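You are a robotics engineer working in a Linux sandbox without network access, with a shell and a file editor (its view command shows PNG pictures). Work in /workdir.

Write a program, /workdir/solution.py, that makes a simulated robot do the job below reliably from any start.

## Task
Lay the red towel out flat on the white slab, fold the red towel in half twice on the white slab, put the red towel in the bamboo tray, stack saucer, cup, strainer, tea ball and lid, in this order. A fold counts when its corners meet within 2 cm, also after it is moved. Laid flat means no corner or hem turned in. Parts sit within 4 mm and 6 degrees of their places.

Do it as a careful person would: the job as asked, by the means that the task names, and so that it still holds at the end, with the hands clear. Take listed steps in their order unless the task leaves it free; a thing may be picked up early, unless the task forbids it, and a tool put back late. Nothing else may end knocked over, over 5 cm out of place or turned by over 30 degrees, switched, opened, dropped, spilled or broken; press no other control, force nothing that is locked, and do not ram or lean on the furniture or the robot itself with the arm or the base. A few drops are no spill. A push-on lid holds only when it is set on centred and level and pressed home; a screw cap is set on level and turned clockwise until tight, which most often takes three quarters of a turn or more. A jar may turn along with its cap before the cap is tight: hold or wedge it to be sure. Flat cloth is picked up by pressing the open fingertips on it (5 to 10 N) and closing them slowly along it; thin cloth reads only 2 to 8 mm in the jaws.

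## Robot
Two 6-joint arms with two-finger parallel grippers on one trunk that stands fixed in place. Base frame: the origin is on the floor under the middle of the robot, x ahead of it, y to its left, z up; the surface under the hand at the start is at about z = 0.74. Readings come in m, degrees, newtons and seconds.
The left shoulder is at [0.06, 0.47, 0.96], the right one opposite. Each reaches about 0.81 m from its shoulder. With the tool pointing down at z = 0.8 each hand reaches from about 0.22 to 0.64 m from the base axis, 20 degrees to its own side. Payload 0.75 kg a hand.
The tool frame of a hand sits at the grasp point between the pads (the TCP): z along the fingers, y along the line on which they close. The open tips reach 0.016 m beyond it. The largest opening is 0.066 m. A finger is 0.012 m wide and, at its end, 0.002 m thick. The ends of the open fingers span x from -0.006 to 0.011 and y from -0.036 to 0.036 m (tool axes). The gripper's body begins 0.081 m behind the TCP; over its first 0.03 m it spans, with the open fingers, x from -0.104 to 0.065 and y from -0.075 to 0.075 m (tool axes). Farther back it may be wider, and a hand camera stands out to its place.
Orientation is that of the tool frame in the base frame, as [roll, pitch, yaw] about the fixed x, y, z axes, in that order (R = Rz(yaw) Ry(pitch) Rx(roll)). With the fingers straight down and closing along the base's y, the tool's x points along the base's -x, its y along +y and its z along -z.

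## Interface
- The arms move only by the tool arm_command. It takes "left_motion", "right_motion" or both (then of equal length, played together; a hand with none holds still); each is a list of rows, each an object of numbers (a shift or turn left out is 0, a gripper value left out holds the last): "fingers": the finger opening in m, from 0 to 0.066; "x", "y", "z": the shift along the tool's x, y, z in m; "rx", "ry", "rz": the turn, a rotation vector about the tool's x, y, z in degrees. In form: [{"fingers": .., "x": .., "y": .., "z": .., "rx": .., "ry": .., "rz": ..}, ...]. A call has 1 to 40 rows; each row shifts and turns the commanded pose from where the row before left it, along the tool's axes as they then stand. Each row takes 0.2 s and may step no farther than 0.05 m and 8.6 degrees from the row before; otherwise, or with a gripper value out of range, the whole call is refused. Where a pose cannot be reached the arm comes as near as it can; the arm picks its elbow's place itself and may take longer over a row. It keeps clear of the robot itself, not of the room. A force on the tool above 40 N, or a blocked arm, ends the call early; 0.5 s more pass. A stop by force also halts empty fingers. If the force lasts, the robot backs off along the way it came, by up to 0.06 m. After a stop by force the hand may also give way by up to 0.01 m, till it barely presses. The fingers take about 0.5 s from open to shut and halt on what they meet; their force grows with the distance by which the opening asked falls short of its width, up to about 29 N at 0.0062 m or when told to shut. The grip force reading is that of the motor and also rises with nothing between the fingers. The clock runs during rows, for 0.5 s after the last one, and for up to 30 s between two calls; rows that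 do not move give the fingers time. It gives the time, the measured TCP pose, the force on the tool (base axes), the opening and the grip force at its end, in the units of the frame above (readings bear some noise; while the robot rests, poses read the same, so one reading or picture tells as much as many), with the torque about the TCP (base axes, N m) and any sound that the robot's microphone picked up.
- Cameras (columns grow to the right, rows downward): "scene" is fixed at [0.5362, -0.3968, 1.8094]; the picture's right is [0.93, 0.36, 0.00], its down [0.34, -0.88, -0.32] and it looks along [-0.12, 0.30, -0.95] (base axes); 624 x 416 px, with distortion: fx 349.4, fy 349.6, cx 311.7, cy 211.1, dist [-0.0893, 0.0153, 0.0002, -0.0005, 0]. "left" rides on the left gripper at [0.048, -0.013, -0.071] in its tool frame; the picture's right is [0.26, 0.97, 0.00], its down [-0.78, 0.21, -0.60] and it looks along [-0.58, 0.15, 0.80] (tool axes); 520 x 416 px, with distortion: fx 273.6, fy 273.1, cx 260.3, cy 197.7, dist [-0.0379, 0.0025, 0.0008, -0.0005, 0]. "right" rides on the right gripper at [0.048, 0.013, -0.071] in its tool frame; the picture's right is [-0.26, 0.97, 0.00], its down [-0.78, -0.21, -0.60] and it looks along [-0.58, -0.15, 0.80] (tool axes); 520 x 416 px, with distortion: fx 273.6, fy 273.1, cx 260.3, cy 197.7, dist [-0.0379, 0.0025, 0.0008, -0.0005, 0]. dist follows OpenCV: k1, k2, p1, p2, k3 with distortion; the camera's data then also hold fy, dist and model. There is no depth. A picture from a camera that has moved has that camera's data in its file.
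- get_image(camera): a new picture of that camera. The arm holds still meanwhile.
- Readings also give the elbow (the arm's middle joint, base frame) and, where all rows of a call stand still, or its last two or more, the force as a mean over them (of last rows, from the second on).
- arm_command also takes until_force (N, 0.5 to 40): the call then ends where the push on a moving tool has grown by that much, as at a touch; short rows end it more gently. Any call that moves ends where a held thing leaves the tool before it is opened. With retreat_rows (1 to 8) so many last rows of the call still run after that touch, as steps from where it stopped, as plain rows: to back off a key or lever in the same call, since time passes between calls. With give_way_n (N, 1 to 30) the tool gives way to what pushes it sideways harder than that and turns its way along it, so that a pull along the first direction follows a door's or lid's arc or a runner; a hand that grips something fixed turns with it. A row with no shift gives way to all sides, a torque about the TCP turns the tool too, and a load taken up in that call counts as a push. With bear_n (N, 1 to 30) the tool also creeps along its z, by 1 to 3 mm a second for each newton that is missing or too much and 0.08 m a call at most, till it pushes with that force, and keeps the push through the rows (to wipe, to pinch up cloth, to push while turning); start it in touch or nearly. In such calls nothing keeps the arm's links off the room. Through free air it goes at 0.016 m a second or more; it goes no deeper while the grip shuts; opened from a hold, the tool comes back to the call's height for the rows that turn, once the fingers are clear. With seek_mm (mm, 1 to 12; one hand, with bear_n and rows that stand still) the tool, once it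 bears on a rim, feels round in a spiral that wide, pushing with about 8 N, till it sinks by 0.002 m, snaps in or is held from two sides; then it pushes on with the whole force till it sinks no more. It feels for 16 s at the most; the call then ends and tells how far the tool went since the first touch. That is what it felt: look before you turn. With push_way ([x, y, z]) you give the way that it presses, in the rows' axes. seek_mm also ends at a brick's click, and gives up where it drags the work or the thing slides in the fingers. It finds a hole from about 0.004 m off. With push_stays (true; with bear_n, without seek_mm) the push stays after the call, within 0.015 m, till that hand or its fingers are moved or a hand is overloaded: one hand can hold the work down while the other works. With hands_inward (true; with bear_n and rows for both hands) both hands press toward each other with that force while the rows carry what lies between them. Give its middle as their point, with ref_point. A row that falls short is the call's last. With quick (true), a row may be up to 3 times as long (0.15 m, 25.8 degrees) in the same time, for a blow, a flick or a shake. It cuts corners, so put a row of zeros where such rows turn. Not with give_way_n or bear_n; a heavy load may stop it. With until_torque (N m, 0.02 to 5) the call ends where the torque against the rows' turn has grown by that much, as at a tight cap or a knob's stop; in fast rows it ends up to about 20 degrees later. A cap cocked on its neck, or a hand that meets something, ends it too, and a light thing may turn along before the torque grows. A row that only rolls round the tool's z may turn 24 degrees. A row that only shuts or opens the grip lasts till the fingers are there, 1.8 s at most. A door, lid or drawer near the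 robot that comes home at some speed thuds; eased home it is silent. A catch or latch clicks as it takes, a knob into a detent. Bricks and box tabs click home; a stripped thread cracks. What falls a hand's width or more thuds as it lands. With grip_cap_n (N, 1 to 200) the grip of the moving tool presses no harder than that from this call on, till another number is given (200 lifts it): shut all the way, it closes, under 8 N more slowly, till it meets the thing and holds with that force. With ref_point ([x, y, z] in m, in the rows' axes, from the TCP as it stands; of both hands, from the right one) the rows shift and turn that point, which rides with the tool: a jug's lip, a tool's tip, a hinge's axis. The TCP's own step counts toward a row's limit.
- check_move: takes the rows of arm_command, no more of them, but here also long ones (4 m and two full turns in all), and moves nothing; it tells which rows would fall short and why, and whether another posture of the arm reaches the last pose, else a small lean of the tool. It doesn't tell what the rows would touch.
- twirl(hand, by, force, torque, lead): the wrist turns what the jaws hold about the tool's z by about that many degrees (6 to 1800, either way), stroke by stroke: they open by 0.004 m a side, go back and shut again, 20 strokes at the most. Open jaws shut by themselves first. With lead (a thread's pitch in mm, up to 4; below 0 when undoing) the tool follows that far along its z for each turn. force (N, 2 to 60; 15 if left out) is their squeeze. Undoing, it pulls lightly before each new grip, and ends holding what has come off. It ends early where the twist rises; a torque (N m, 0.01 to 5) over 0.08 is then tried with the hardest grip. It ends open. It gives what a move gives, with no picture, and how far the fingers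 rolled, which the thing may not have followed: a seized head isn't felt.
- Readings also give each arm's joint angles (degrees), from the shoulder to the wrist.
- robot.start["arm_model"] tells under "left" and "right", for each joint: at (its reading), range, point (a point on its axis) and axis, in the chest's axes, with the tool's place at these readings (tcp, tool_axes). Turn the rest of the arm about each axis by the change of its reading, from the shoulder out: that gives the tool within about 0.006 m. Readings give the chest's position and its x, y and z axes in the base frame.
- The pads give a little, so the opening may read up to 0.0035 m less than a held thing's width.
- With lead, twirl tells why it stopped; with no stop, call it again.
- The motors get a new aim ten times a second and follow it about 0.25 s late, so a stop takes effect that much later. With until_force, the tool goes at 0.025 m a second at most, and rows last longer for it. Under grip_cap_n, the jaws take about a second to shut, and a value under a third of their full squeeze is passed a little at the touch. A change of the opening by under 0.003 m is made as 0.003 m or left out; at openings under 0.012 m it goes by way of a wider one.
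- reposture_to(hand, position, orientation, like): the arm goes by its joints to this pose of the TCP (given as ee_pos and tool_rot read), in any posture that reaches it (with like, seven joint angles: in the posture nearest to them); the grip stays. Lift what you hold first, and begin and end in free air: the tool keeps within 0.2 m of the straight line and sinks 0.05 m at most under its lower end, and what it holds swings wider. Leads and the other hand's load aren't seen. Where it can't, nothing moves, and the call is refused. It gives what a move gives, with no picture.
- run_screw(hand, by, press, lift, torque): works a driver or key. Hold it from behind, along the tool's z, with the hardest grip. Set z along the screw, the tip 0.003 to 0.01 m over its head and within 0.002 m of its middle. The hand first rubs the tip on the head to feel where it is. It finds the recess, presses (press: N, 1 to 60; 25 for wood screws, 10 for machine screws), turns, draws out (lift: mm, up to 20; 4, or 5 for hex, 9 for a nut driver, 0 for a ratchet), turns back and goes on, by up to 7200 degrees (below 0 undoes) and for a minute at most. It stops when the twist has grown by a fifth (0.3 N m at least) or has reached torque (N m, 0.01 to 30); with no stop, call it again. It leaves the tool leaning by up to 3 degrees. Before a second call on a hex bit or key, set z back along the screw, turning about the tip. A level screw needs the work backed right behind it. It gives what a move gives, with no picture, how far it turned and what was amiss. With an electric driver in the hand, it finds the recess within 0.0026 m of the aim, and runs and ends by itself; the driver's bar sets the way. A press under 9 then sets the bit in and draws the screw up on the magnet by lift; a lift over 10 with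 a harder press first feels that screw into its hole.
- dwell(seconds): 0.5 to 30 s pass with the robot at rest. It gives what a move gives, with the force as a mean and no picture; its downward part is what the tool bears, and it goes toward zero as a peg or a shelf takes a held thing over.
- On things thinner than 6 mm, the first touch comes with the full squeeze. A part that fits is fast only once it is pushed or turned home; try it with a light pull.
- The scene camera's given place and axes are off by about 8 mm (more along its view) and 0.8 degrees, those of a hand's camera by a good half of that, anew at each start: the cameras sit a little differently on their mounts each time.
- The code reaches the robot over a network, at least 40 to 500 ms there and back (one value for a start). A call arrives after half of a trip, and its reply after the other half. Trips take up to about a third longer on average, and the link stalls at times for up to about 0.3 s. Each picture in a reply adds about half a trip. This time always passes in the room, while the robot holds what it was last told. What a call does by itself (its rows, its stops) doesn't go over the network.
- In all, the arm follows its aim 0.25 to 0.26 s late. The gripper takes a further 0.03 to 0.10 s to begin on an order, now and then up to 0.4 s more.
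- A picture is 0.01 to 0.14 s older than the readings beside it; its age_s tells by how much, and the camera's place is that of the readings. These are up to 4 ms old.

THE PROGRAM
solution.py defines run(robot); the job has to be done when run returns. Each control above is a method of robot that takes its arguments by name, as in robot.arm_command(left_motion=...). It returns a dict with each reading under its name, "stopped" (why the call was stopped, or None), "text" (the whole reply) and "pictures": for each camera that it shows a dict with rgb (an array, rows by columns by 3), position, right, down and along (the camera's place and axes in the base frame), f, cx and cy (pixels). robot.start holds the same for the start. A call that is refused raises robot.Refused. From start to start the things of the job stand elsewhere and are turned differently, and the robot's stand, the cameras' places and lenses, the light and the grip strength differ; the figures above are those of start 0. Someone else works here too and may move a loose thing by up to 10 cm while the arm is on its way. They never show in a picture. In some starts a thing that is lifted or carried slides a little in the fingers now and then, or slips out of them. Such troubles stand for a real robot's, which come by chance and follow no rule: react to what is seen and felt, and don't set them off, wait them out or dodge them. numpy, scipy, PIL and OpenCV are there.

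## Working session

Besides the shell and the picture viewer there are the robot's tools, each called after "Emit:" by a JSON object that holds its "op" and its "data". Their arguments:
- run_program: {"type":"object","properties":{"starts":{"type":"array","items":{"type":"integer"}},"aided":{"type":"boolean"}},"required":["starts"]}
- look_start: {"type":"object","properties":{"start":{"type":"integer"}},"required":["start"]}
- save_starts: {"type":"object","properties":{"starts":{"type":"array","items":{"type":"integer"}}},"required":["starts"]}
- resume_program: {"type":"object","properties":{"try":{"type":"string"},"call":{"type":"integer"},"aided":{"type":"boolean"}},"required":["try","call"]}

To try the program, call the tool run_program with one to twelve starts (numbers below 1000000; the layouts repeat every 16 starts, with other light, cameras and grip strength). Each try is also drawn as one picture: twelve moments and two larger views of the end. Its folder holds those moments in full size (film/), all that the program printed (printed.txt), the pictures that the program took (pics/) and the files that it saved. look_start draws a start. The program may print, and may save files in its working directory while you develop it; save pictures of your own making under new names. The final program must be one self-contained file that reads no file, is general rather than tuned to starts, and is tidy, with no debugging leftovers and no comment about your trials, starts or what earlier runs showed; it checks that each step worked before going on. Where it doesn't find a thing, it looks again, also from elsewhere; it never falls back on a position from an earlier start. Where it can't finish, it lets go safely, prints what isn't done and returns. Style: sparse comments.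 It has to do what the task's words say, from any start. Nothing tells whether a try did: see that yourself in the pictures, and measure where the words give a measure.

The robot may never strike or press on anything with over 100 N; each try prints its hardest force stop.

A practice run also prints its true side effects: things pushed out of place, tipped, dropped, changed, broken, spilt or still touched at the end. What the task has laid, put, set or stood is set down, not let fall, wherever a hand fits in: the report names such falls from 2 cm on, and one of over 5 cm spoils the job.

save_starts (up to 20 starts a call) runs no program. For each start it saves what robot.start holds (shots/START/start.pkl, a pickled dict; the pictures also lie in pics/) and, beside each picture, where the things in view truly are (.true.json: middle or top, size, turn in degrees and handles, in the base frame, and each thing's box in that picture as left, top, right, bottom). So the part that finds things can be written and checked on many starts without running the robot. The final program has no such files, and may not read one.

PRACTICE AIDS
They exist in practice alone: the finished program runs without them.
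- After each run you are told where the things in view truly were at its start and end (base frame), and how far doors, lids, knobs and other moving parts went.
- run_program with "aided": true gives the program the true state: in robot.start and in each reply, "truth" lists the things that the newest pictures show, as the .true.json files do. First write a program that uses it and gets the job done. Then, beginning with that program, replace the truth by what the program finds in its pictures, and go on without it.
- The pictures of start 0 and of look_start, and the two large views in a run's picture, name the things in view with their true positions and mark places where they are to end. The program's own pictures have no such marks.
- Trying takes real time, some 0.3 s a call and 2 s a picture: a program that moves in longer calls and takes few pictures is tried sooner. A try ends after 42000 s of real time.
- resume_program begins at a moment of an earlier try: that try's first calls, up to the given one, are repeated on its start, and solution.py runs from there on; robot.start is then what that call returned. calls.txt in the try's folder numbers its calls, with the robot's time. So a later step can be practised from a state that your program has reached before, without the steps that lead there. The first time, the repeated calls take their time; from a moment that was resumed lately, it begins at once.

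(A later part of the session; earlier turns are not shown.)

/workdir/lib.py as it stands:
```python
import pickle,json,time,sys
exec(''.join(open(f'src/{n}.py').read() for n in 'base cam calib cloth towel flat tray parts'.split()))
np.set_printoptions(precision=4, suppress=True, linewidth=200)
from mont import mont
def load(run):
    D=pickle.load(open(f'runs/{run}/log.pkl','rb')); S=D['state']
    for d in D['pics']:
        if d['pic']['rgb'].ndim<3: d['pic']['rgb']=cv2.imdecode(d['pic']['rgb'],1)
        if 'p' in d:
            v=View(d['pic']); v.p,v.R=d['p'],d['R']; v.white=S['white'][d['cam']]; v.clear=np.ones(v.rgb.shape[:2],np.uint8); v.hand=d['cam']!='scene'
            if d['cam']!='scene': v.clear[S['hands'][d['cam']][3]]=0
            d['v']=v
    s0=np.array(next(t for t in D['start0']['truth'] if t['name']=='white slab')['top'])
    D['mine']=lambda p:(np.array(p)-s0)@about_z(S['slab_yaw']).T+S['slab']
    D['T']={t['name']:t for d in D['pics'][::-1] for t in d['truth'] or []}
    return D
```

```bash
cd /workdir && cat src/dev.py src/towel.py src/tray.py; cat src/e45.py src/e46.py src/e49.py; cat f2.sh mk.sh
```

```text
import pickle
np.set_printoptions(precision=4, suppress=True, linewidth=200)
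LOG, MOVES = [], []
def truth(rig, name='red towel', reply=None):
    for t in (reply or rig.last).get('truth') or []:
        if t['name'] == name: return t
_look = Rig.look
def look(self, hand=None, tag=''):
    v = _look(self, hand); LOG[-1].update(p=v.p, R=v.R, tag=tag, table=self.table); return v
Rig.look = look
_picture = Rig.picture
def picture(self, cam, tag=''):
    pic = _picture(self, cam)
    LOG.append(dict(tag=tag, cam=cam, pic=dict(pic, rgb=cv2.imencode('.jpg', pic['rgb'], [cv2.IMWRITE_JPEG_QUALITY, 93, cv2.IMWRITE_JPEG_SAMPLING_FACTOR, cv2.IMWRITE_JPEG_SAMPLING_FACTOR_444])[1]), truth=self.seen.get('truth'), q={h.name: h.q.copy() for h in self.hands}, gap={h.name: h.gap for h in self.hands}, off={h.name: h.offset.copy() for h in self.hands}, clock=self.last['clock'], call=len(MOVES)))
    return pic
Rig.picture = picture
_send = Rig.send
def send(self, tracks, **o):
    n = len(next(iter(tracks.values())))
    least = min(space(*(h.balls(*h.forward((tracks[h][k][0] if h in tracks else h.q) + h.offset), (tracks[h][k][1] if h in tracks else None) or h.gap) for h in self.hands)) for k in range(n - 1, -1, -2))
    if least < 0.012: print('!! hands %.0f mm apart' % (least * 1000), self.last['clock'])
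    ok = _send(self, tracks, **o)
    MOVES.append({h.name: dict(aim=h.aim.copy(), goal=h.goal[0], order=h.order.copy(), q=h.q.copy(), F=h.force.copy(), gap=h.gap, moved=h in tracks, tip=h.tip) for h in self.hands} | dict(ok=ok, stopped=self.last['stopped'], clock=self.last['clock'], text=self.last['text'], n=len(next(iter(tracks.values()))), o=o))
    if not ok and not o.get('until_force') and 'held thing' not in str(self.last['stopped']): print('!! call not played', self.last['clock'], self.last['stopped'], [l for l in self.last['text'].split('\n') if 'short' in l])
    return ok
Rig.send = send
def state(rig, tag, h=None):
    s = '%-8s t=%.0f ' % (tag, rig.last['clock'])
    for k in ([h] if h else rig.hands):
        s += '%s %s gap %.4f F %s | ' % (k.name[0], k.tip, k.gap, k.force)
    print(s)
def towel(rig, tag, show=True):
    rig.look(None, tag)
    t = truth(rig, reply=rig.seen)
    if t and show: print('  towel', tag, t['own_corners'], t['lies_open'], t['top_z'], {k: v for k, v in t.items() if k not in ('name', 'centre', 'corners', 'own_corners', 'lies_open', 'top_z', 'box')} or '')
    return t
def save(**extra):
    pickle.dump(dict(pics=LOG, moves=MOVES, **extra), open('log.pkl', 'wb'))

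def mine(rig, p):
    s = np.array(truth(rig, 'white slab', rig.start0)['top'])
    return (np.array(p) - s) @ about_z(rig.slab_yaw).T + rig.slab
def corners_now(rig, tag, show=True):
    t = towel(rig, tag, False); c = mine(rig, t['own_corners'])
    if show: print('  towel', tag, (c * 1000).round().astype(int).tolist(), t['lies_open'], t['top_z'])
    return c
def keep(rig):
    return dict(border=rig.border, table=rig.table, slab=rig.slab, slab_yaw=rig.slab_yaw, scene=rig.scene, hands={h.name: (h.offset, h.shift, h.mount, h.fingers) for h in rig.hands},
                white={h.name if h else 'scene': w for h, w in rig.white.items()})
def resume(rig, run):
    if len(run) == 3:
        import glob
        key = lambda st: np.round(st['pictures']['scene']['position'] if 'scene' in st.get('pictures', {}) else rig.robot.get_image(camera='scene')['pictures']['scene']['position'], 4).tolist()
        me = key({})
        run = next(d.split('/')[-2] for d in glob.glob(f'/workdir/runs/{run}_start*/log.pkl') if key(pickle.load(open(d, 'rb'))['start0']) == me)
    S = pickle.load(open(f'/workdir/runs/{run}/log.pkl', 'rb'))
    rig.start0 = S.get('start0', S['start']); S = S['state']
    rig.table, rig.slab, rig.slab_yaw, rig.scene = S['table'], S['slab'], S['slab_yaw'], S['scene']
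    rig.white = {None: S['white']['scene']}; rig.border = S.get('border') or rig.slab[1] + 0.24
    for h in rig.hands:
        h.offset, h.shift, h.mount, h.fingers = S['hands'][h.name]; rig.white[h] = S['white'][h.name]

def run(robot):
    dog = threading.Timer(float(open('/workdir/dog.txt').read()), lambda: (save(start=robot.start, start0=rig.start0, state=keep(rig)), os._exit(3))); dog.daemon = True; dog.start()
    rig = Rig(robot); rig.start0 = robot.start
    try: job(rig)
    except Trouble as e: print('TROUBLE', e)
    finally: save(start=robot.start, start0=rig.start0, state=keep(rig))

def variant():
    lines = open('/workdir/variant.txt').read().strip().split('\n')
    open('/workdir/variant.txt', 'w').write('\n'.join(lines[1:]) + '\n')
    print('VARIANT', lines[0]); return eval(lines[0])
def spreadof(rig, tag):
    t = towel(rig, tag, False); c = mine(rig, t['own_corners'])
    d = max(dist(a, b) for a in c for b in c)
    print('  %s spread %.0f' % (tag, d * 1000), ((c - at(c.mean(0), rig.table)) * 1000).round().astype(int).tolist(), 'at', c.mean(0)[:2].round(3), t['lies_open'], t['top_z'])
    return c, mine(rig, t['corners'])
def press_open(rig, hands, to=0.064, force=3):
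    down = {h: h.aim for h in hands}
    rig.send({h: [(h.pushing(-force * UP), o) for o in np.linspace(0, to, int(to / 0.008) + 1)] for h in hands}, free=False)
    for h in hands: h.aim = down[h]
    rig.go({h: (h.goal[0] + 0.05 * UP,) for h in hands}, step=0.015)
def audit(rig, path, gap=0.01):
    L, R = rig.hands
    print('  audit', [('' if all(h.reaches(*p[h][:2], 1) for h in p) else 'X', round(space(*(h.balls(*p[h][:2], gap) for h in rig.hands)) * 1000),
          round(min((b[0][:, 2] - b[1])[:14].min() - rig.table for b in (h.balls(*p[h][:2], gap) for h in rig.hands)) * 1000)) for p in path])
    return path
def true_tray(rig):
    rig.look(None, 'tray'); t = truth(rig, 'towel tray', rig.seen)
    return at(mine(rig, t['top']), rig.table), wrap(t['yaw'] + 90 + np.degrees(rig.slab_yaw), 180)
def off_truth(rig, part, foot, axis):
    t = truth(rig, {'saucer': 'green saucer', 'cup': 'green tea cup', 'strainer': 'tea strainer', 'tea ball': 'pressed tea ball', 'lid': 'green cup lid'}[part.name], rig.seen)
    return '' if not t else 'T%s t%d' % (((foot + axis * part.height / 2 - mine(rig, t['centre'])) * 1000).round(1), t['tilt'])
def tea_report(rig):
    T = {t['name']: t for d in LOG for t in d['truth'] or []}
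    c = [np.array(T[n]['centre']) for n in ('green saucer', 'green tea cup', 'tea strainer', 'pressed tea ball', 'green cup lid')]
    print('TEA', [('%.1f' % (dist(c[a], c[b]) * 1000), '%.0f' % ((c[a][2] - c[b][2]) * 1000)) for a, b in ((1, 0), (2, 1), (3, 2), (4, 2))], rig.last['clock'])
import builtins, io
_out = open('mine.txt', 'w')
def print(*a, **k):
    builtins.print(*a, **k, file=_out); _out.flush()
    if str(a[0]).startswith(('TEA', 'TROUBLE', 'RESULT')): builtins.print(*a, **k)
def tell(rig, tag):
    t = truth(rig, reply=rig.seen)
    if t: print('  [%s t=%.0f]' % (tag, rig.last['clock']), ((mine(rig, t['own_corners']) - rig.table * UP) * 1000).round().astype(int).tolist(), 'open', t['lies_open'], 'top', t['top_z'])
    return t

def from_corner(rig, p):
    t = truth(rig, reply=rig.seen)
    if not t: return ''
    d = np.linalg.norm(mine(rig, t['own_corners']) - p, axis=1); return 'T c%d %.0f' % (d.argmin(), d.min() * 1000)
def held_corners(rig):
    if not rig.robot.start.get('truth'): return ''
    rig.look(None, 'taut'); return [from_corner(rig, h.tip) for h in rig.hands]
import threading, os
def layers(rig, tag, origin, yaw, fresh=True):
    if not rig.robot.start.get('truth') and not rig.seen.get('truth'): return
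    if fresh: rig.look(None, tag)
    t = truth(rig, reply=rig.seen)
    if not t: return print('  ', tag, 'hidden')
    c = mine(rig, t['own_corners']); A = np.array([direction(yaw), direction(yaw + 90), UP]).T
    f = lambda p: ((p - at(origin, rig.table)) @ A * 1000).round().astype(int).tolist()
    d = lambda a, b: round(np.linalg.norm(c[a] - c[b]) * 1000)
    print(tag, 't=%.0f' % rig.last['clock'], 'pairs', d(0, 1), d(2, 3), 'cross', d(0, 3), d(1, 2), 'all', max(d(a, b) for a in range(4) for b in range(4)), f(c), *(['hands', f(rig.left.tip), f(rig.right.tip), rig.left.gap, rig.right.gap] if fresh else []))
def close_look(rig, tag, middle, yaw, width):
    spots = {h: at(middle + 0.015 * direction(yaw) + h.side * max(width / 2, 0.1) * direction(yaw + 90), rig.table + 0.09) for h in rig.hands}
    rig.go({h: (h.goal[0], h.ease(h.goal[0], tool(yaw)), OPEN) for h in rig.hands}, turn=7)
    rig.go({h: (p, h.ease(p, tool(yaw)), OPEN) for h, p in spots.items()}, rest=1)
    for h in rig.hands: rig.look(h, tag)


# ---------------------------------------------------------------- handling the towel

BITE = 0.022        # how far inside a corner the fingers close


def holds(h):
    return 0.0007 < h.gap < 0.016


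def other(rig, h):
    return rig.right if h is rig.left else rig.left


def nearest_x(rig):
    return max(rig.slab[0] - 0.2, 0.245)


def has_room(rig, points):
    """Whether a hand there keeps clear of the robot's stand and the tea things."""
    return (points[..., 0] > nearest_x(rig) - 0.015) & (points[..., 1] < rig.border - 0.03)


def carry(h, p, tilt=0.0, yaw=None):
    p = np.array(p, float)
    return p, h.lean(p, yaw, tilt)


def draw(rig, path, **options):
    """Moves hands that hold the towel through these poses. Raises Slip if one loses it."""
    for _ in range(3):
        played = rig.go({h: [poses[h] for poses in path] for h in path[0]}, **options)
        if not all(holds(h) for h in path[0]):
            print('   SLIP', [(h.gap, h.tip) for h in path[0]])
            raise Slip
        if played:
            break
        path = path[int(np.argmin([sum(np.linalg.norm(h.tip - poses[h][0]) for h in poses) for poses in path])):]


def overview(rig, tag=''):
    top = Top(rig.look(None, tag), rig.slab + [0, -0.1, 0.001], 0.56, 0.002)
    if not top.cloth.any():
        raise Trouble('the towel was not found')
    tell(rig, tag)
    return top


def stand_back(rig, tag=''):
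    """An overview with the hands out of the way. Notes how far the tea things reach onto the slab."""
    park(rig)
    top = overview(rig, tag)
    dark = (top.rgb[..., 0] < 0.6) & top.seen & ~top.shaped(top.cloth, cv2.MORPH_DILATE, 0.012)
    slab = cv2.fillConvexPoly(np.zeros(dark.shape, np.uint8), top.pixels(rectangle(rig.slab, rig.slab_yaw, SLAB, 0)).astype(np.int32), 1)
    patches, count = ndimage.label(top.shaped(dark & (slab > 0), cv2.MORPH_OPEN, 0.014))
    spans = [top.places(np.argwhere(patches == k + 1)[:, ::-1])[:, 1] - rig.slab[1] for k in range(count)]
    rig.border = rig.slab[1] + max(min([0.24] + [y.min() for y in spans if y.max() > 0.235]), 0.12)
    print('   border %.3f' % (rig.border - rig.slab[1]))
    return top


def facing(h, p, distance=0.12):
    """A pose from which the open fingers point at p."""
    tools = [tool(h.bearing(p), tilt) for tilt in sorted(range(-40, 60, 2), key=abs)]
    R = next((R for R in tools if h.reaches(p - distance * R[:, 2], R, 4)), None)
    if R is None:
        raise Slip
    return p - distance * R[:, 2], R, OPEN


def hover(rig, spots):
    """A close view of each hand's spot."""
    rig.go({h: facing(h, at(p, rig.table)) for h, p in spots.items()})
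    return {h: Top(rig.look(h, 'hover'), at(p, rig.table + 0.001), 0.15, 0.001) for h, p in spots.items()}


def pinch(rig, poses, width=OPEN, force=1.0):
    """Gathers the cloth with the fingertips on the table, and eases off to shut them."""
    rig.go({h: [(p + 0.05 * UP, R, width), (p + 0.012 * UP, R)] for h, (p, R) in poses.items()})
    rig.settle(poses, 0.002)
    rig.go({h: (p - 0.002 * UP, R) for h, (p, R) in poses.items()}, step=0.005, free=False)
    down = {h: h.aim for h in poses}
    e1 = {h: h.tip - poses[h][0] for h in poses}
    for _ in range(3):
        rows = int(max(h.gap for h in poses) / 0.009) + 1
        if rig.send({h: [(h.pushing(-force * UP), w) for w in [None, *np.linspace(h.gap, 0.014, rows + 1)[1:]]] for h in poses}, free=False):
            break
    for _ in range(3):
        if rig.send({h: [(down[h], 0)] * 2 for h in poses}, free=False):
            break
    for h in poses: print('  pinch', h.name, poses[h][0][:2], 'tilt %.0f' % np.degrees(np.arccos(-poses[h][1][2, 2])), 'down', (e1[h] * 1000).round(1), 'shut', ((h.tip - poses[h][0]) * 1000).round(1), 'gap', h.gap, 't', rig.last['clock'])
    return all(holds(h) for h in poses)


def press_apart(rig, ways, force, lift=0.0):
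    """Opens fingers that stand on the cloth: one tip holds it while the other sweeps toward that heading, higher by lift."""
    tracks = {h: [] for h in ways}
    for h, way in ways.items():
        (p, R), first = h.goal, h.gap
        for gap in [first, *np.linspace(first, OPEN, 9), OPEN]:
            pose = p + (gap - first) / 2 * direction(way), turned(lift / max(gap, 0.04) * direction(way - 90)) @ R
            h.aim = h.inverse(*pose, h.aim + h.offset) - h.offset
            tracks[h].append((h.pushing(-force * UP), gap if gap > first else None))
    for _ in range(3):
        if rig.send(tracks, free=False):
            break
        done = 1 + int(8 * min(h.gap for h in ways) / OPEN)
        tracks = {h: track[done - 11:] for h, track in tracks.items()}
    for h in ways: print('   opened', h.name, ((h.tip - h.goal[0]) * 1000).round(1), h.gap)
    rig.go({h: (h.tip + 0.06 * UP,) for h in ways}, step=0.02)


def let_go(rig, hands):
    rig.go({h: [(None, None, max(h.gap, 0.012)), (None, None, max(h.gap, 0.024)), (h.tip + 0.05 * UP,),
                (*carry(h, at(h.tip, max(h.tip[2] + 0.05, rig.table + 0.12))), OPEN)] for h in hands}, step=0.02)


def on_edge(rig, middle, yaw, height, apart, turn=45, lean=18):
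    """Both hands at the corners of an edge that runs across the heading yaw. Where it is short, the left hand's motor faces out."""
    short = apart < 0.185
    spots = {h: at(middle + h.side * apart / 2 * direction(yaw + 90), rig.table + height) for h in rig.hands}
    return {h: (p, h.ease(p, tool(yaw - turn * h.side, lean * (short or turn > 60), 180 * (short and h is rig.left)), 1.5)) for h, p in spots.items()}


def edge_between(left, right):
    """Middle, heading into the cloth and width."""
    return (left + right) / 2, heading(left - right) - 90, dist(left, right)


def see_corner(rig, h, guess, yaw, tag='corner'):
    point, inward, legs = fit_corner(Top(rig.look(h, tag), at(guess, rig.table + 0.002), 0.13, 0.0008), guess, yaw, h.side)
    print('   ', tag, h.name, (point * 1000).round()[:2], 'yaw %.0f legs %.0f' % (inward, legs))
    return point, inward, legs


def take_edge(rig, ends, bite):
    """Grips the two corners of an edge through all layers. Gives its middle, heading and width."""
    middle, yaw, width = edge_between(*ends)
    spots = {h: at(middle + 0.015 * direction(yaw) + h.side * max(width / 2, 0.088) * direction(yaw + 90), rig.table + 0.09) for h in rig.hands}
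    rig.go({h: (p, h.ease(p, tool(yaw)), OPEN) for h, p in spots.items()}, rest=1)
    middle, yaw, width = edge_between(*(see_corner(rig, h, end, yaw)[0] for h, end in zip(rig.hands, ends)))
    inset = 0.707 * bite
    poses = on_edge(rig, middle + inset * direction(yaw), yaw, 0.0, width - 2 * inset, lean=0)
    aside = {h: p + 0.09 * UP + 0.04 * h.side * direction(yaw + 90) for h, (p, R) in poses.items()}
    rig.go({h: [(p,), (p, h.ease(p, poses[h][1], 1))] for h, p in aside.items()}, turn=7)
    if not pinch(rig, poses):
        raise Slip
    return middle, yaw, width


def peel(rig, edge, path):
    """Lifts the gripped edge by this path of (way ahead, height), taut from the first on. Gives the hands' distance."""
    middle, yaw, width = edge
    draw(rig, [on_edge(rig, middle + 0.035 * direction(yaw), yaw, 0.06, width - 0.021)], step=0.01, free=False)
    apart = dist(rig.left.tip, rig.right.tip) + 0.008
    print('   peel width %.3f apart %.3f' % (width, apart))
    draw(rig, [on_edge(rig, middle + ahead * direction(yaw), yaw, height, apart) for ahead, height in path], step=0.02, free=False)
    return apart


def slide(rig, start, goal, spots):
    """Moves the towel from start to goal (centre, heading) under fingertips pressed on each hand's spot (ahead, left)."""
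    def poses(share, height):
        centre, yaw = (a + share * (b - a) for a, b in zip(start, goal))
        places = {h: at(centre + ahead * direction(yaw) + left * direction(yaw + 90), rig.table + height) for h, (ahead, left) in spots.items()}
        return {h: (*carry(h, p, 0, yaw - (start[1] + goal[1]) / 2 - 45 * h.side), 0.03) for h, p in places.items()}

    for height in (0.08, 0.015):
        rig.go(poses(0, height))
    rig.go(poses(0, -0.004), step=0.006, free=False)
    rig.go({h: [poses(share, -0.004)[h] for share in (0.33, 0.67, 1)] for h in spots}, step=0.01, free=False)
    rig.go(poses(1, 0.06), step=0.015)


# ---------------------------------------------------------------- the tray

TRAY, WALL = (0.26, 0.2), 0.007


def find_box(top, mask, size):
    """Centre and heading of the rectangle of this size that mask fills best, and how well (1 at most)."""
    n = len(mask)
    inner = tuple(int(round(s / top.step)) | 1 for s in size[::-1])
    outer = tuple(s + 2 * int(0.012 / top.step) for s in inner)
    best = (-1.0, None, 0.0)
    for steps in (np.arange(-88.0, 90, 4), np.arange(-3, 3.1, 0.5)):
        for yaw in best[2] + steps:
            M = cv2.getRotationMatrix2D((n / 2, n / 2), -yaw, 1)
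            level = cv2.warpAffine(mask.astype(np.float32), M, (n, n))
            a, b = (cv2.boxFilter(level, -1, k, normalize=False, borderType=cv2.BORDER_CONSTANT) for k in (inner, outer))
            score = a / np.prod(inner) - 0.5 * (b - a) / (np.prod(outer) - np.prod(inner))
            if score.max() > best[0]:
                spot = np.argwhere(score > score.max() - 0.005).mean(0)
                best = (score.max(), top.places(cv2.invertAffineTransform(M) @ [spot[1], spot[0], 1]), yaw)
    return best[1], wrap(best[2], 180), best[0]


def tray_in(view, around):
    top = Top(view, around + 0.018 * UP, 0.4, 0.003)
    wood = top.seen & bamboo(cv2.GaussianBlur(top.rgb, (0, 0), 1))
    filled = ndimage.binary_fill_holes(top.shaped(wood | top.cloth, cv2.MORPH_CLOSE, 0.012))
    filled &= ndimage.distance_transform_edt(~top.shaped(wood, cv2.MORPH_OPEN, 0.009)) * top.step < 0.09
    centre, yaw, fit = find_box(top, np.where(top.seen, filled * (1 - 0.3 * top.cloth), 0.4), TRAY)
    print('   tray', centre, yaw, round(fit, 2))
    return (at(centre, around[2]), yaw) if fit > 0.55 else None


def find_tray(rig):
    """Centre of the tray and heading of its long side."""
    h, beside = rig.right, rig.slab - [0, 0.38, 0]
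    rough = tray_in(rig.look(), beside)
    spots = [rough[0] if rough else beside, beside + [0.1, -0.12, 0], beside + [0, 0.15, 0]]
    for _ in range(6):
        spot = spots.pop(0)
        rig.go({h: (*carry(h, spot + [-0.08, 0, 0.33], 0, 0), OPEN)}, rest=1)
        found = tray_in(rig.look(h, 'tray'), spot)
        if found and dist(found[0], spot) < 0.04:
            return found
        spots = [found[0]] + spots if found else spots + [spot]
    raise Trouble('the tray was not found')


def slide_tray(rig, goal, within):
    """Draws the tray by the middle of its right rim to goal (centre, heading). Gives where it took it from."""
    h, first = rig.right, None
    for _ in range(5):
        now = find_tray(rig)
        if dist(now[0], goal[0]) < within and abs(now[1] - goal[1]) < 6:
            return first or now
        (p, R), (p2, R2) = [(c - (TRAY[1] - WALL) / 2 * direction(yaw + 90) + 0.011 * UP, tool(yaw)) for c, yaw in (now, goal)]
        rig.go({h: [(p + 0.1 * UP, R, 0.036), (p + 0.03 * UP,)]})
        rig.settle([h], 0.003)
        rig.go({h: (p,)}, step=0.012, free=False)
        rig.fingers([h], 0)
        if 0.003 < h.gap < 0.012:
            first = first or now
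            rig.go({h: (p2 + 0.002 * UP, R2)}, step=0.02, turn=4, free=False)
        rig.fingers([h], 0.024)
        rig.go({h: (h.goal[0] + 0.1 * UP,)})
    raise Trouble('the tray could not be moved')

def job(rig):
    survey(rig); park(rig)
    home = slide_tray(rig, (np.array([nearest_x(rig) + 0.182, min(-0.45, rig.slab[1] - 0.43), rig.table]), 0.0), 0.02)
    for _ in range(3):
        try:
            if rig.last['clock'] > 620: return print('RESULT out of time')
            sheet = flatten(rig); break
        except Slip: print('  flatten failed')
    else: return print('RESULT not flat')
    t = truth(rig, reply=rig.seen); print('RESULT flat', t['lies_open'], t['top_z'], rig.last['clock'])
    try: stow(rig, second_fold(rig, first_fold(rig, sheet)))
    except Slip:
        import traceback; print('RESULT slip', traceback.format_exc().split('\n')[3:-2:2]); return
    slide_tray(rig, home, 0.012); park(rig); layers(rig, 'RESULT end', home[0], home[1] - 90)

def job(rig):
    resume(rig, '087')
    sheet = Sheet(stand_back(rig, 'laid'))
    try: stow(rig, second_fold(rig, first_fold(rig, sheet)))
    except Slip:
        import traceback; print('RESULT slip', [l.split(', ', 1)[1] for l in traceback.format_exc().split('\n') if 'File' in l][1:])

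def job(rig):
    resume(rig, '087'); V.update(variant())
    sheet = Sheet(overview(rig, 'fold1'), (SHORT, LONG / 2), 30)
    try: stow(rig, second_fold(rig, sheet))
    except Slip:
        import traceback; print('RESULT slip', [l.split(', ', 1)[1] for l in traceback.format_exc().split('\n') if 'File' in l][1:])
cd /workdir; r=$1; cat runs/$r/mine.txt | cut -c1-170 | tail -n +4 | grep -v -E "border|^  \[";  H=0.15 ST=0.0009 C=5 CUT=0.05 python3 zz.py $r:tail,fold2,dragged,stowed; cp v/m.png v/a.png; W=300 C=6 python3 raw.py $r:y,x,over2,hover; python3 cat2.py; date
#!/bin/bash
cd /workdir; f=""; for n in "$@"; do f="$f src/$n.py"; done; cat $f > solution.py; python3 -m py_compile solution.py && date
```

```bash
cd /workdir && cat src/flat.py src/cam.py
```

```text
# ---------------------------------------------------------------- laying the towel flat

DIAGONAL = float(np.hypot(LONG, SHORT))


def lane(rig):
    """Where the middle between the hands keeps clear of the tea things."""
    return min(rig.slab[1] - 0.02, rig.border - 0.25, 0.02)


def end_of(rig, top, way):
    """The cloth's farthest point that way with room for a hand, and the way into the cloth from there."""
    cloth = top.points
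    free = cloth[has_room(rig, cloth)]
    if not len(free):
        raise Slip
    point = free[np.argmax(free @ way)]
    return point, unit(cloth[np.linalg.norm(cloth - point, axis=1) < 0.045].mean(0) - point)


def straddling(rig, h, p, inward):
    """A pose with the fingertips level, on both sides of the line from p inward as nearly as the arm can."""
    p = at(p, rig.table)
    off = wrap(heading(inward) - h.bearing(p), 180)
    for share in np.linspace(1, 0, 10):
        yaw = h.bearing(p) + share * off
        tilt = h.tilt_for(p, yaw)
        if tilt is not None and (abs(tilt) <= 20 or share == 0):
            return p, tool(yaw, tilt)
    print('   out of reach', p)
    raise Slip


def nearer_hand(rig, p):
    return min(rig.hands, key=lambda h: dist(h.shoulder, p))


def take_open_corner(rig, top):
    """Grips a corner that lies open to view. Gives the hand, or None."""
    def handy(c, h):
        return has_room(rig, c.point) and dist(c.point + BITE * c.inward, h.shoulder) < 0.69

    for guess in [c for c in find_corners(top) if handy(c, nearer_hand(rig, c.point))][:3]:
        h = nearer_hand(rig, guess.point)
        park(rig, [other(rig, h)])
        for c in find_corners(hover(rig, {h: guess.point + BITE * guess.inward})[h]):
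            print('   candidate', c.point[:2], 'flaw %.2f' % c.flaw, c.flaws.round(1), from_corner(rig, c.point))
            if c.flaw < 1.2 and handy(c, h):
                if pinch(rig, {h: straddling(rig, h, c.point + (BITE + c.ear / 2) * c.inward, c.inward)}):
                    return h
                let_go(rig, [h])
                break


def take_end(rig, h, guess, way):
    """Grips the cloth at its farthest point that way."""
    for bite in (BITE, BITE + 0.01, BITE + 0.02):
        for _ in range(4):
            top = hover(rig, {h: guess})[h]
            point, inward = end_of(rig, top, way)
            guess, moved = point, dist(point, guess)
            if moved < 0.03:
                break
        print('   end', point[:2], from_corner(rig, point), [(round(c.flaw, 2), c.flaws.round(1)) for c in find_corners(top) if dist(c.point, point) < 0.04][:1])
        if pinch(rig, {h: straddling(rig, h, point + bite * inward, inward)}):
            return
        let_go(rig, [h])
    raise Slip


def trail(rig, h, length):
    """Lets the towel hang out from the hand, and draws its tail out on the table. Gives the tail's likely place and its way."""
    near = np.array([nearest_x(rig) + 0.02, min(-0.14 * h.side, rig.border - 0.06), rig.table])
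    far = at([near[0] + 0.235, min(near[1] + 0.3 * h.side, rig.border - 0.08)], rig.table)
    draw(rig, [{h: carry(h, p, tilt)} for p, tilt in ((at(h.tip, max(h.tip[2], rig.table + 0.15)), 15),
                                                      (at((h.tip + near) / 2, rig.table + 0.47), 35), (near + 0.49 * UP, 45))], rest=3)
    draw(rig, [{h: carry(h, near + share * (far - near) + (length - sunk) * UP, tilt)} for share, sunk, tilt in
               ((0, -0.02, 45), (0.32, 0.025, 40), (0.74, 0.1, 35), (1, 0.18, 30))], step=0.02)
    return near + 0.37 * (far - near), unit(near - far)


def take_lowest_corner(rig, top):
    """Hung up by any point, the towel has a corner lowest. Gives the hand that took it."""
    way = unit([-1.0, -0.2, 0])
    point = end_of(rig, top, way)[0]
    h = nearer_hand(rig, point)
    park(rig, [other(rig, h)])
    take_end(rig, h, point, way)
    way = trail(rig, h, 0.31)[1]
    draw(rig, [{h: carry(h, at(h.tip, rig.table + 0.02))}])
    let_go(rig, [h])
    park(rig, [h])
    take_end(rig, other(rig, h), end_of(rig, overview(rig, 'tail'), way)[0], way)
    return other(rig, h)


def abreast(rig, ahead, height, width, tilt):
    return {h: carry(h, [nearest_x(rig) + ahead, lane(rig) + h.side * width / 2, rig.table + height], tilt, -50 * h.side) for h in rig.hands}


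def stretch(rig, ahead, height, least, most):
    """Draws the towel taut between the hands. Gives their distance."""
    draw(rig, [{h: carry(h, at(h.tip, max(h.tip[2], rig.table + 0.14)), 10) for h in rig.hands}, abreast(rig, ahead, height, least, 35)], step=0.025)
    for width in np.arange(least + 0.02, most + 0.001, 0.02):
        draw(rig, [abreast(rig, ahead, height, width, 35)], step=0.006, free=False)
        if width - dist(rig.left.tip, rig.right.tip) > 0.014:
            break
    print('  taut %.3f' % dist(rig.left.tip, rig.right.tip), held_corners(rig))
    return dist(rig.left.tip, rig.right.tip)


def peak_way(h):
    return unit([1.0, 0.6 * h.side, 0])


def upper_peak(rig, top):
    """Held by its diagonal the towel lies in two peaks. Gives the hand on the upper one's side, told by the stripes."""
    middle = at((rig.left.tip + rig.right.tip) / 2, top.origin[2])
    grain, clear = top.grain(middle + np.mgrid[0.05:0.125:0.002, -0.045:0.045:0.002, 0:1].reshape(3, -1).T)
    off = {h: abs(wrap(grain - heading(end_of(rig, top, peak_way(h))[0] - other(rig, h).tip), 90)) for h in rig.hands}
    print('  peaks grain %.0f clear %.2f' % (grain, clear), np.round(list(off.values())))
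    return min(off, key=off.get)


def unfold(rig, h):
    """From a corner in this hand to a towel that lies nearly flat."""
    for tries_left in (1, 0):
        take_end(rig, other(rig, h), *trail(rig, h, DIAGONAL - BITE))
        width = stretch(rig, 0.275, 0.27, 0.34, 0.44)
        draw(rig, [abreast(rig, ahead, height, width - 0.01, tilt) for ahead, height, tilt in
                   ((0.315, 0.23, 35), (0.235, 0.16, 30), (0.075, 0.05, 10), (0.015, 0.015, 0))], step=0.02)
        if width > DIAGONAL - 0.06 or not tries_left:
            break
        let_go(rig, [other(rig, h)])
        park(rig, [other(rig, h)])
    top = overview(rig, 'diagonal')
    h = upper_peak(rig, top)
    let_go(rig, [h])
    take_end(rig, h, end_of(rig, top, peak_way(h))[0], peak_way(h))
    lay_out(rig)


def lay_out(rig):
    """Lays the towel down by the long edge that the hands hold, drawing it toward the robot."""
    width, ahead = stretch(rig, 0.28, 0.33, 0.3, 0.38), near_hem(rig) - nearest_x(rig)
    draw(rig, [abreast(rig, ahead + way, height, width - 0.006, tilt) for way, height, tilt in
               ((0.34, 0.285, 35), (0.25, 0.23, 30), (0.18, 0.17, 20), (0.09, 0.055, 10), (0.045, 0.015, 0))], step=0.02)
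    let_go(rig, rig.hands)


def turn_over(rig, sheet):
    """Brings what is tucked under to the top."""
    for h, corner in zip(rig.hands, sheet.corners[[0, 3]]):
        take_end(rig, h, corner, direction(sheet.yaw + 45 * h.side))
    lay_out(rig)


def near_hem(rig):
    return max(rig.slab[0] - 0.185, 0.275)


def square_up(rig, sheet, y, within):
    """Slides the towel to its place on the slab if it lies farther off than that. True if it did."""
    middle, yaw, _ = edge_between(*sheet.corners[[0, 3]])
    goal = at([near_hem(rig) + SHORT, y], middle[2])
    off = dist(middle, goal) + 0.003 * abs(yaw) > within
    if off:
        slide(rig, (middle, yaw), (goal, 0.0), {h: (-0.11, 0.13 * h.side) for h in rig.hands})
    return off


def sweep(rig, sheet, k):
    """One hand holds the towel down while the other's fingertips graze it along the diagonal, out over corner k."""
    h = rig.hands[k // 2]
    holder, opposite = other(rig, h), at(sheet.corners[k - 2], rig.table)
    way = unit((1, -1, -1, 1)[k] * SHORT * direction(sheet.yaw) + h.side * LONG * direction(sheet.yaw + 90))
    pin, line = opposite + 0.075 * way, opposite + np.arange(0.285, DIAGONAL + 0.015, 0.005)[:, None] * way
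    line = line[has_room(rig, line) & (np.linalg.norm((line - h.shoulder)[:, :2], axis=1) < 0.69)]
    if len(line) < 10 or dist(pin, holder.shoulder) > 0.69:
        return
    lean = 25 if pin[0] > 0.31 else 10
    rig.go({holder: (*carry(holder, pin + 0.08 * UP, lean), 0.06), h: (*carry(h, line[0] + 0.08 * UP), 0.04)})
    rig.go({holder: (pin,), h: carry(h, line[0] + 0.012 * UP)}, step=0.014, free=False)
    rig.send({holder: [(holder.pushing(-12 * UP), None)] * 2}, free=False)
    rig.go({h: [carry(h, p + 0.0015 * UP) for p in line[[0, len(line) // 2, -1]]]}, step=0.012, free=False)
    print('  swept', k, ((holder.tip - pin) * 1000).round(1), ((h.tip - h.goal[0]) * 1000).round(1))
    rig.go({holder: carry(holder, pin + 0.08 * UP, lean), h: carry(h, line[-1] + 0.08 * UP)})


def turned_in(rig, sheet):
    """Which corners don't show as whole ones from close by."""
    whole = np.zeros(4, bool)
    for pair in ((0, 2), (1, 3)):
        spots = sheet.corners[list(pair)]
        tops = hover(rig, {h: p + 0.015 * unit(sheet.corners.mean(0) - p) for h, p in zip(rig.hands, spots)})
        for h, k in zip(rig.hands, pair):
            seen = [c for c in find_corners(tops[h]) if dist(c.point, sheet.corners[k]) < 0.03]
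            print('   corner', k, [(round(c.ear * 1000, 1), c.flaws.round(1), from_corner(rig, c.point)) for c in seen[:1]])
            whole[k] = any(c.ear < 0.007 and c.flaws[0] < 1.3 for c in seen)
    return ~whole


def smooth(rig):
    """Sweeps out the worst corner for as long as that helps. Gives the sheet and whether it lies flat."""
    left = np.full(4, np.inf)
    for sweeps_left in range(7, -1, -1):
        sheet = Sheet(stand_back(rig, 'laid'))
        if sheet.share < 0.55 or abs(sheet.lack[3]) > 0.08:
            break
        if square_up(rig, sheet, lane(rig), 0.05):
            sheet = Sheet(stand_back(rig, 'laid'))
        flaws = np.maximum(sheet.lack, 0) + 0.5 * sheet.dents
        faults = flaws + np.roll(flaws, 1) + 0.001 * np.maximum(sheet.angles - 105, 0)
        if sheet.share > 0.955 and sheet.lack.max() < 0.02 and sheet.dents.max() < 0.016 and sheet.angles.max() < 122:
            ears = turned_in(rig, sheet)
            if not ears.any():
                return sheet, True
            faults += 0.04 * ears
        worth = np.where(faults < 0.8 * left, faults * [0.7, 1, 1, 0.7], 0)
        k = int(worth.argmax())
        if worth[k] < 0.45 * faults.max() or not sweeps_left:
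            break
        left[k] = faults[k]
        sweep(rig, sheet, k)
    return sheet, False


def flatten(rig):
    held = [h for h in rig.hands if holds(h)][:1]
    free = [h for h in rig.hands if h not in held]
    if any(h.gap < 0.06 for h in free):
        let_go(rig, free)
    park(rig, free)
    top = None if held else stand_back(rig, 'state')
    unfold(rig, held[0] if held else take_open_corner(rig, top) or take_lowest_corner(rig, top))
    sheet, flat = smooth(rig)
    if not flat and sheet.share > 0.55 and abs(sheet.lack[3]) < 0.06:
        turn_over(rig, sheet)
        sheet, flat = smooth(rig)
    if not flat:
        raise Slip
    if np.any(np.abs(sheet.corners - rig.slab)[:, :2] > np.array(SLAB) / 2):
        square_up(rig, sheet, min(rig.slab[1] - 0.035, rig.border - 0.21), 0)
        sheet = Sheet(stand_back(rig, 'laid'))
    return sheet


# ---------------------------------------------------------------- cameras

class View:
    """A picture with the place and axes that its camera really had."""

    def __init__(self, picture, hand=None):
        self.rgb, self.hand = picture['rgb'], hand
        self.K = np.array([[picture['f'], 0, picture['cx']], [0, picture.get('fy', picture['f']), picture['cy']], [0, 0, 1.0]])
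        self.lens = np.array(picture.get('dist', np.zeros(5)), float)
        u, _, v = np.linalg.svd(np.array([picture['right'], picture['down'], picture['along']], float).T)
        self.p, self.R = np.array(picture['position'], float), u @ v
        self.f = self.K[0, 0]

    def pixels(self, points):
        c = (np.asarray(points, float) - self.p) @ self.R
        depth = np.where(c[..., 2] > 1e-3, c[..., 2], np.nan)
        x, y = c[..., 0] / depth, c[..., 1] / depth
        k1, k2, p1, p2, k3 = self.lens
        r = x * x + y * y
        r = np.where(r < 2.5, r, np.nan)
        s = 1 + r * (k1 + r * (k2 + r * k3))
        u, v = x * s + 2 * p1 * x * y + p2 * (r + 2 * x * x), y * s + p1 * (r + 2 * y * y) + 2 * p2 * x * y
        return np.nan_to_num(np.stack([u * self.K[0, 0] + self.K[0, 2], v * self.K[1, 1] + self.K[1, 2]], -1), nan=-1e4)

    def sights(self, pixels):
        """Lines of sight in the camera's own axes."""
        pixels = np.asarray(pixels, float).reshape(-1, 1, 2)
        if not len(pixels):
            return np.zeros((0, 3))
        stop = (cv2.TERM_CRITERIA_COUNT, 20, 0)
        flat = cv2.undistortPointsIter(pixels, self.K, self.lens, None, None, stop).reshape(-1, 2)
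        return np.c_[flat, np.ones(len(flat))]

    def on_plane(self, pixels, z):
        rays = self.sights(pixels) @ self.R.T
        return self.p + rays * ((z - self.p[2]) / np.minimum(rays[:, 2], -1e-3))[:, None]

    def within(self, pixels, margin=2):
        h, w = self.rgb.shape[:2]
        return np.all((pixels >= margin) & (pixels <= np.array([w, h]) - 1 - margin), -1)


def sample(image, pixels):
    pixels = np.asarray(pixels, float)
    if image.ndim == 3:
        return np.stack([sample(image[..., k], pixels) for k in range(image.shape[2])], -1)
    return ndimage.map_coordinates(image, [pixels[..., 1], pixels[..., 0]], order=1, mode='nearest')


def edge_points(image, least):
    """Sub-pixel edge points of a smooth one-channel image, with normals toward the brighter side."""
    gx, gy = cv2.Sobel(image, cv2.CV_32F, 1, 0) / 8, cv2.Sobel(image, cv2.CV_32F, 0, 1) / 8
    size = np.hypot(gx, gy)
    ys, xs = np.nonzero(size[4:-4, 4:-4] > least)
    ys, xs = ys + 4, xs + 4
    points, mid = np.c_[xs, ys].astype(float), size[ys, xs]
    normals = np.c_[gx[ys, xs], gy[ys, xs]] / mid[:, None]
    back, front = sample(size, points - normals), sample(size, points + normals)
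    crest = (mid >= back) & (mid > front)
    shift = 0.5 * (back - front) / np.minimum(back - 2 * mid + front, -1e-6)
    return (points + shift[:, None] * normals)[crest], normals[crest]


def bamboo(rgb):
    r, g, b = np.moveaxis(rgb, -1, 0)
    return (g - b > 1.02 * (r - g)) & (g - b > 0.15 * g) & (r > 0.98 * g) & (r > 0.3)


def slab_edges(view):
    """Points where white borders on wood, and the normals toward the white."""
    rgb = cv2.GaussianBlur(view.rgb.astype(np.float32), (0, 0), 1.0) + 1
    points, normals = edge_points(np.ascontiguousarray(rgb[..., 2]), 7)
    white, wood = sample(rgb, points + 3.5 * normals), sample(rgb, points - 3.5 * normals)
    r, g, b = (wood / white).T
    keep = (white[:, 2] > 100) & (white[:, 0] < 1.3 * white[:, 2]) & (wood[:, 0] > 55)
    keep &= (r > 1.3 * b) & (r < 2.6 * b) & (r > 1.15 * g) & (r < 1.7 * g) & (g > 1.1 * b)
    for way in (3.5, 6, 9, 13, 18):
        keep &= ~bamboo(sample(rgb, points - way * normals) / white)
    return points[keep], normals[keep]


def rectangle(centre, yaw, size, z):
    """Corners, counter-clockwise from the near right one."""
    signs = np.array([[-1, -1], [1, -1], [1, 1], [-1, 1]]) * np.asarray(size) / 2
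    return at(centre, z) + np.c_[signs, np.zeros(4)] @ about_z(yaw).T


def find_slab(view, z):
    """Rough centre and yaw of the slab: its edge points vote for them."""
    points, normals = slab_edges(view)
    spots = view.on_plane(points, z)[:, :2]
    along = view.on_plane(points + normals[:, ::-1] * [1, -1], z)[:, :2] - spots
    inward = view.on_plane(points + normals, z)[:, :2] - spots
    across = along[:, ::-1] * [1, -1] / np.linalg.norm(along, axis=1)[:, None]
    across *= np.sign(np.sum(across * inward, 1))[:, None]
    grid = np.stack(np.meshgrid(np.arange(0.2, 0.8, 0.008), np.arange(-0.4, 0.4, 0.008)), -1).reshape(-1, 2)
    best = (0, None, 0)
    for yaw in np.radians(np.arange(-20, 21, 2)):
        axes, votes = about_z(yaw)[:2, :2], np.zeros(len(grid))
        local, facing, centres = spots @ axes, across @ axes, grid @ axes
        for k in (0, 1):
            for sign in (-1, 1):
                own = local[facing[:, k] * -sign > 0.95][::2]
                near = np.abs(own[:, k] - centres[:, k, None] - sign * SLAB[k] / 2) < 0.008
                near &= np.abs(own[:, 1 - k] - centres[:, 1 - k, None]) < SLAB[1 - k] / 2
                votes += np.sqrt(near.sum(1))
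        if votes.max() > best[0]:
            best = (votes.max(), grid[votes.argmax()], yaw)
    return best[1:] if best[0] > 10 else None


def off_line(p, R, sights, a, b):
    """Angle by which each sight misses the line from a to b, and the line's normal in the picture."""
    normal = R.T @ np.cross(b - p, a - p)
    normal /= np.hypot(normal[0], normal[1])
    return sights @ normal, normal[:2]
```

```bash
cd /workdir; for r in 091 093 094; do echo == $r; cat runs/${r}_start0/mine.txt | cut -c1-190 | grep -E "pairs|pleat|corner" | head -14; done; ls runs/094_start0; nproc; free -g | head -2
```

```text
== 091
    corner left [457. 125.] yaw -58 legs 51
    corner right [290.  24.] yaw -58 legs 53
c t=268 pairs 7 12 cross 273 275 all 280 [[1, -98, 6], [6, -94, 3], [281, -98, 1], [273, -95, 10]]
c t=271 pairs 9 12 cross 270 274 all 279 [[1, -96, 11], [6, -94, 3], [279, -99, 1], [271, -97, 9]]
c t=274 pairs 15 12 cross 258 256 all 266 [[13, -99, 12], [24, -87, 11], [279, -99, 1], [271, -97, 9]]
c t=276 pairs 19 12 cross 247 248 all 256 [[26, -98, 11], [34, -80, 10], [281, -100, 1], [273, -98, 9]]
shut t=278 pairs 17 12 cross 233 243 all 243 [[49, -92, 9], [49, -74, 9], [290, -100, 1], [282, -98, 9]] hands [47, 88, 1] [49, -83, 6] 0.0024 0.0022
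up t=280 pairs 17 11 cross 222 232 all 232 [[65, -96, 49], [65, -78, 49], [291, -100, 1], [283, -98, 8]] hands [61, 86, 47] [65, -86, 46] 0.0022 0.0019
end t=288 pairs 18 11 cross 261 257 all 270 [[22, -96, 6], [35, -85, 10], [292, -99, 1], [283, -98, 8]] hands [17, 83, 55] [23, -88, 56] 0.066 0.066
== 093
    corner left [457. 125.] yaw -58 legs 56
    corner right [289.  27.] yaw -60 legs 53
   pleat left 0.013 [ 0.9 -1.  -1.8] [-9.4  6.3  7.7]
   pleat right 0.0127 [-2.7 -3.3 -1.1] [ 6.3 14.9  3.5]
taken t=274 pairs 8 12 cross 232 237 all 241 [[-7, -97, 8], [-4, -98, 1], [233, -110, 1], [225, -109, 9]] hands [4, 71, 2] [6, -70, 2] 0.007 0.0029
up t=276 pairs 7 12 cross 223 229 all 233 [[8, -97, 61], [10, -97, 54], [233, -110, 1], [225, -109, 9]] hands [19, 70, 58] [21, -70, 54] 0.0065 0.0029
hang t=286 pairs 10 45 cross 232 245 all 254 [[-13, -98, 307], [-11, -100, 298], [-11, -102, 53], [21, -120, 79]] hands [-2, 68, 299] [1, -73, 298] 0.0034 0.0029
land t=289 pairs 11 69 cross 224 214 all 224 [[31, -97, 222], [35, -98, 212], [-5, -103, 2], [63, -113, 1]] hands [45, 69, 216] [46, -71, 212] 0.0034 0.0029
land t=292 pairs 9 59 cross 190 198 all 204 [[90, -97, 186], [93, -98, 177], [-6, -101, 6], [51, -118, 1]] hands [103, 69, 176] [104, -71, 177] 0.0034 0.0029
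land t=294 pairs 10 46 cross 195 207 all 211 [[144, -97, 174], [147, -99, 165], [16, -104, 6], [57, -123, 1]] hands [160, 68, 162] [158, -72, 164] 0.0034 0.0029
land t=297 pairs 10 40 cross 172 200 all 200 [[204, -96, 92], [208, -97, 83], [24, -107, 6], [60, -123, 1]] hands [219, 67, 84] [219, -71, 85] 0.0034 0.0029
tail t=299 pairs 10 39 cross 131 158 all 158 [[1, -2, 69], [6, -3, 60], [-126, -70, 6], [-87, -72, 1]] hands [-53, 153, 54] [4, 27, 60] 0.0034 0.0029
down t=303 pairs 11 40 cross 62 95 all 95 [[30, 13, 17], [35, 10, 8], [-60, 4, 6], [-24, -13, 1]] hands [46, 178, 14] [45, 37, 10] 0.0034 0.0029
opened t=308 pairs 14 39 cross 44 86 all 86 [[12, 7, 7], [27, 6, 6], [-59, -1, 6], [-24, -17, 1]] hands [9, 178, 62] [15, 35, 67] 0.066 0.066
== 094
    corner left [456. 125.] yaw -58 legs 55
    corner right [289.  27.] yaw -60 legs 52
   pleat left 0.0129 [-1.8 -0.9 -3.4] [ 8.7 -4.6  4.3]
   pleat right 0.0123 [-2.7 -6.1 -0.8] [-3.7 -5.   7.8]
taken t=272 pairs 6 12 cross 227 233 all 236 [[-5, -97, 6], [-2, -98, 1], [231, -104, 1], [223, -102, 9]] hands [4, 73, 3] [3, -69, 3] 0.0057 0.003
up t=274 pairs 6 12 cross 216 223 all 227 [[13, -99, 64], [15, -100, 58], [231, -104, 1], [223, -102, 9]] hands [21, 71, 58] [20, -72, 58] 0.0032 0.0029
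hang t=284 pairs 9 34 cross 231 244 all 253 [[-5, -101, 309], [-4, -101, 300], [-22, -92, 57], [3, -101, 78]] hands [0, 71, 300] [2, -73, 301] 0.003 0.0029
land t=287 pairs 9 55 cross 223 219 all 227 [[37, -99, 224], [39, -99, 215], [-6, -89, 1], [48, -99, 1]] hands [44, 72, 215] [45, -71, 215] 0.003 0.0029
land t=289 pairs 9 60 cross 191 201 all 208 [[97, -100, 187], [98, -100, 178], [-5, -84, 6], [52, -99, 1]] hands [103, 71, 177] [103, -72, 178] 0.003 0.0029
land t=292 pairs 9 46 cross 197 211 all 217 [[151, -100, 176], [153, -100, 167], [18, -87, 5], [61, -102, 1]] hands [161, 70, 164] [158, -72, 168] 0.003 0.0029
land t=294 pairs 9 45 cross 194 208 all 213 [[192, -99, 173], [194, -100, 164], [61, -84, 5], [103, -98, 1]] hands [204, 71, 163] [199, -72, 166] 0.003 0.0029
land t=296 pairs 9 45 cross 190 206 all 210 [[230, -100, 171], [234, -99, 163], [103, -82, 5], [145, -98, 1]] hands [242, 71, 163] [238, -72, 166] 0.003 0.0029
land t=299 pairs 9 44 cross 157 194 all 194 [[286, -97, 92], [293, -97, 85], [116, -83, 5], [158, -96, 1]] hands [301, 72, 81] [296, -69, 89] 0.003 0.0029
tail t=301 pairs 9 45 cross 115 152 all 152 [[251, -97, 68], [256, -97, 60], [116, -82, 4], [158, -96, 1]] hands [262, 71, 51] [261, -70, 63] 0.003 0.0029
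calls.txt
film
film.png
log.pkl
mine.txt
pics
printed.txt
solution.py
2
               total        used        free      shared  buff/cache   available
Mem:               3           0           3           0           0           3
```

```bash
cd /workdir && cat raw.py zz.py; W=520 C=3 python3 raw.py 094_start0:y,z
```

```text
import pickle,sys,os,cv2
from mont import mont
# raw.py run:tag,tag|i ... : raw pictures
ims=[];lab=[];W=int(os.environ.get('W',380))
for a in sys.argv[1:]:
    r,ks=a.split(':');D=pickle.load(open(f'runs/{r}/log.pkl','rb'))
    for k in ks.split(','):
        for i in ([int(k)] if k.lstrip('-').isdigit() else [i for i,d in enumerate(D['pics']) if d['tag']==k and d['cam']!='scene']):
            d=D['pics'][i];im=d['pic']['rgb']
            if im.ndim<3: im=cv2.imdecode(im,1)
            im=im[...,::-1] if d['cam']=='scene' else im[::-1,::-1,::-1]
            ims.append(cv2.resize(im,(W,W*4//5),interpolation=cv2.INTER_AREA));lab.append('%s #%d %s'%(r[:3]+r[9:].join('s '),i,d['tag']))
mont(ims,'v/m.png',int(os.environ.get('C',4)),1,labels=lab)
exec(open('lib.py').read())
# zz.py run:i,j ... : big top views centred on the towel
import os
ims=[];lab=[]
for a in sys.argv[1:]:
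    r,ks=a.split(':');D=load(r)
    for k in ks.split(','):
        for i in ([int(k)] if k.lstrip('-').isdigit() else [i for i,d in enumerate(D['pics']) if d['tag']==k and d['cam']=='scene']):
            d=D['pics'][i];t=next(t for t in d['truth'] if t['name']=='red towel')
            top=Top(d['v'],at(D['mine'](t['centre']),D['state']['table']+0.001),float(os.environ.get('H',0.23)),float(os.environ.get('ST',0.0011)))
            im=np.ascontiguousarray(np.clip(top.rgb*225,0,255).astype(np.uint8)[...,::-1])
            for c in D['mine'](t['own_corners']): cv2.circle(im,tuple(int(v) for v in top.pixels(c)),3,(0,255,0),1)
            n=len(im);cut=float(os.environ.get('CUT',0.13));ims.append(im[::-1,::-1][int(n*cut):int(n*(1-cut))]);lab.append('%s #%d %s %.2f'%(r[:3]+r[9:].join('s '),i,d['tag'],t['lies_open']))
mont(ims,'v/m.png',int(os.environ.get('C',3)),1,labels=lab)
```

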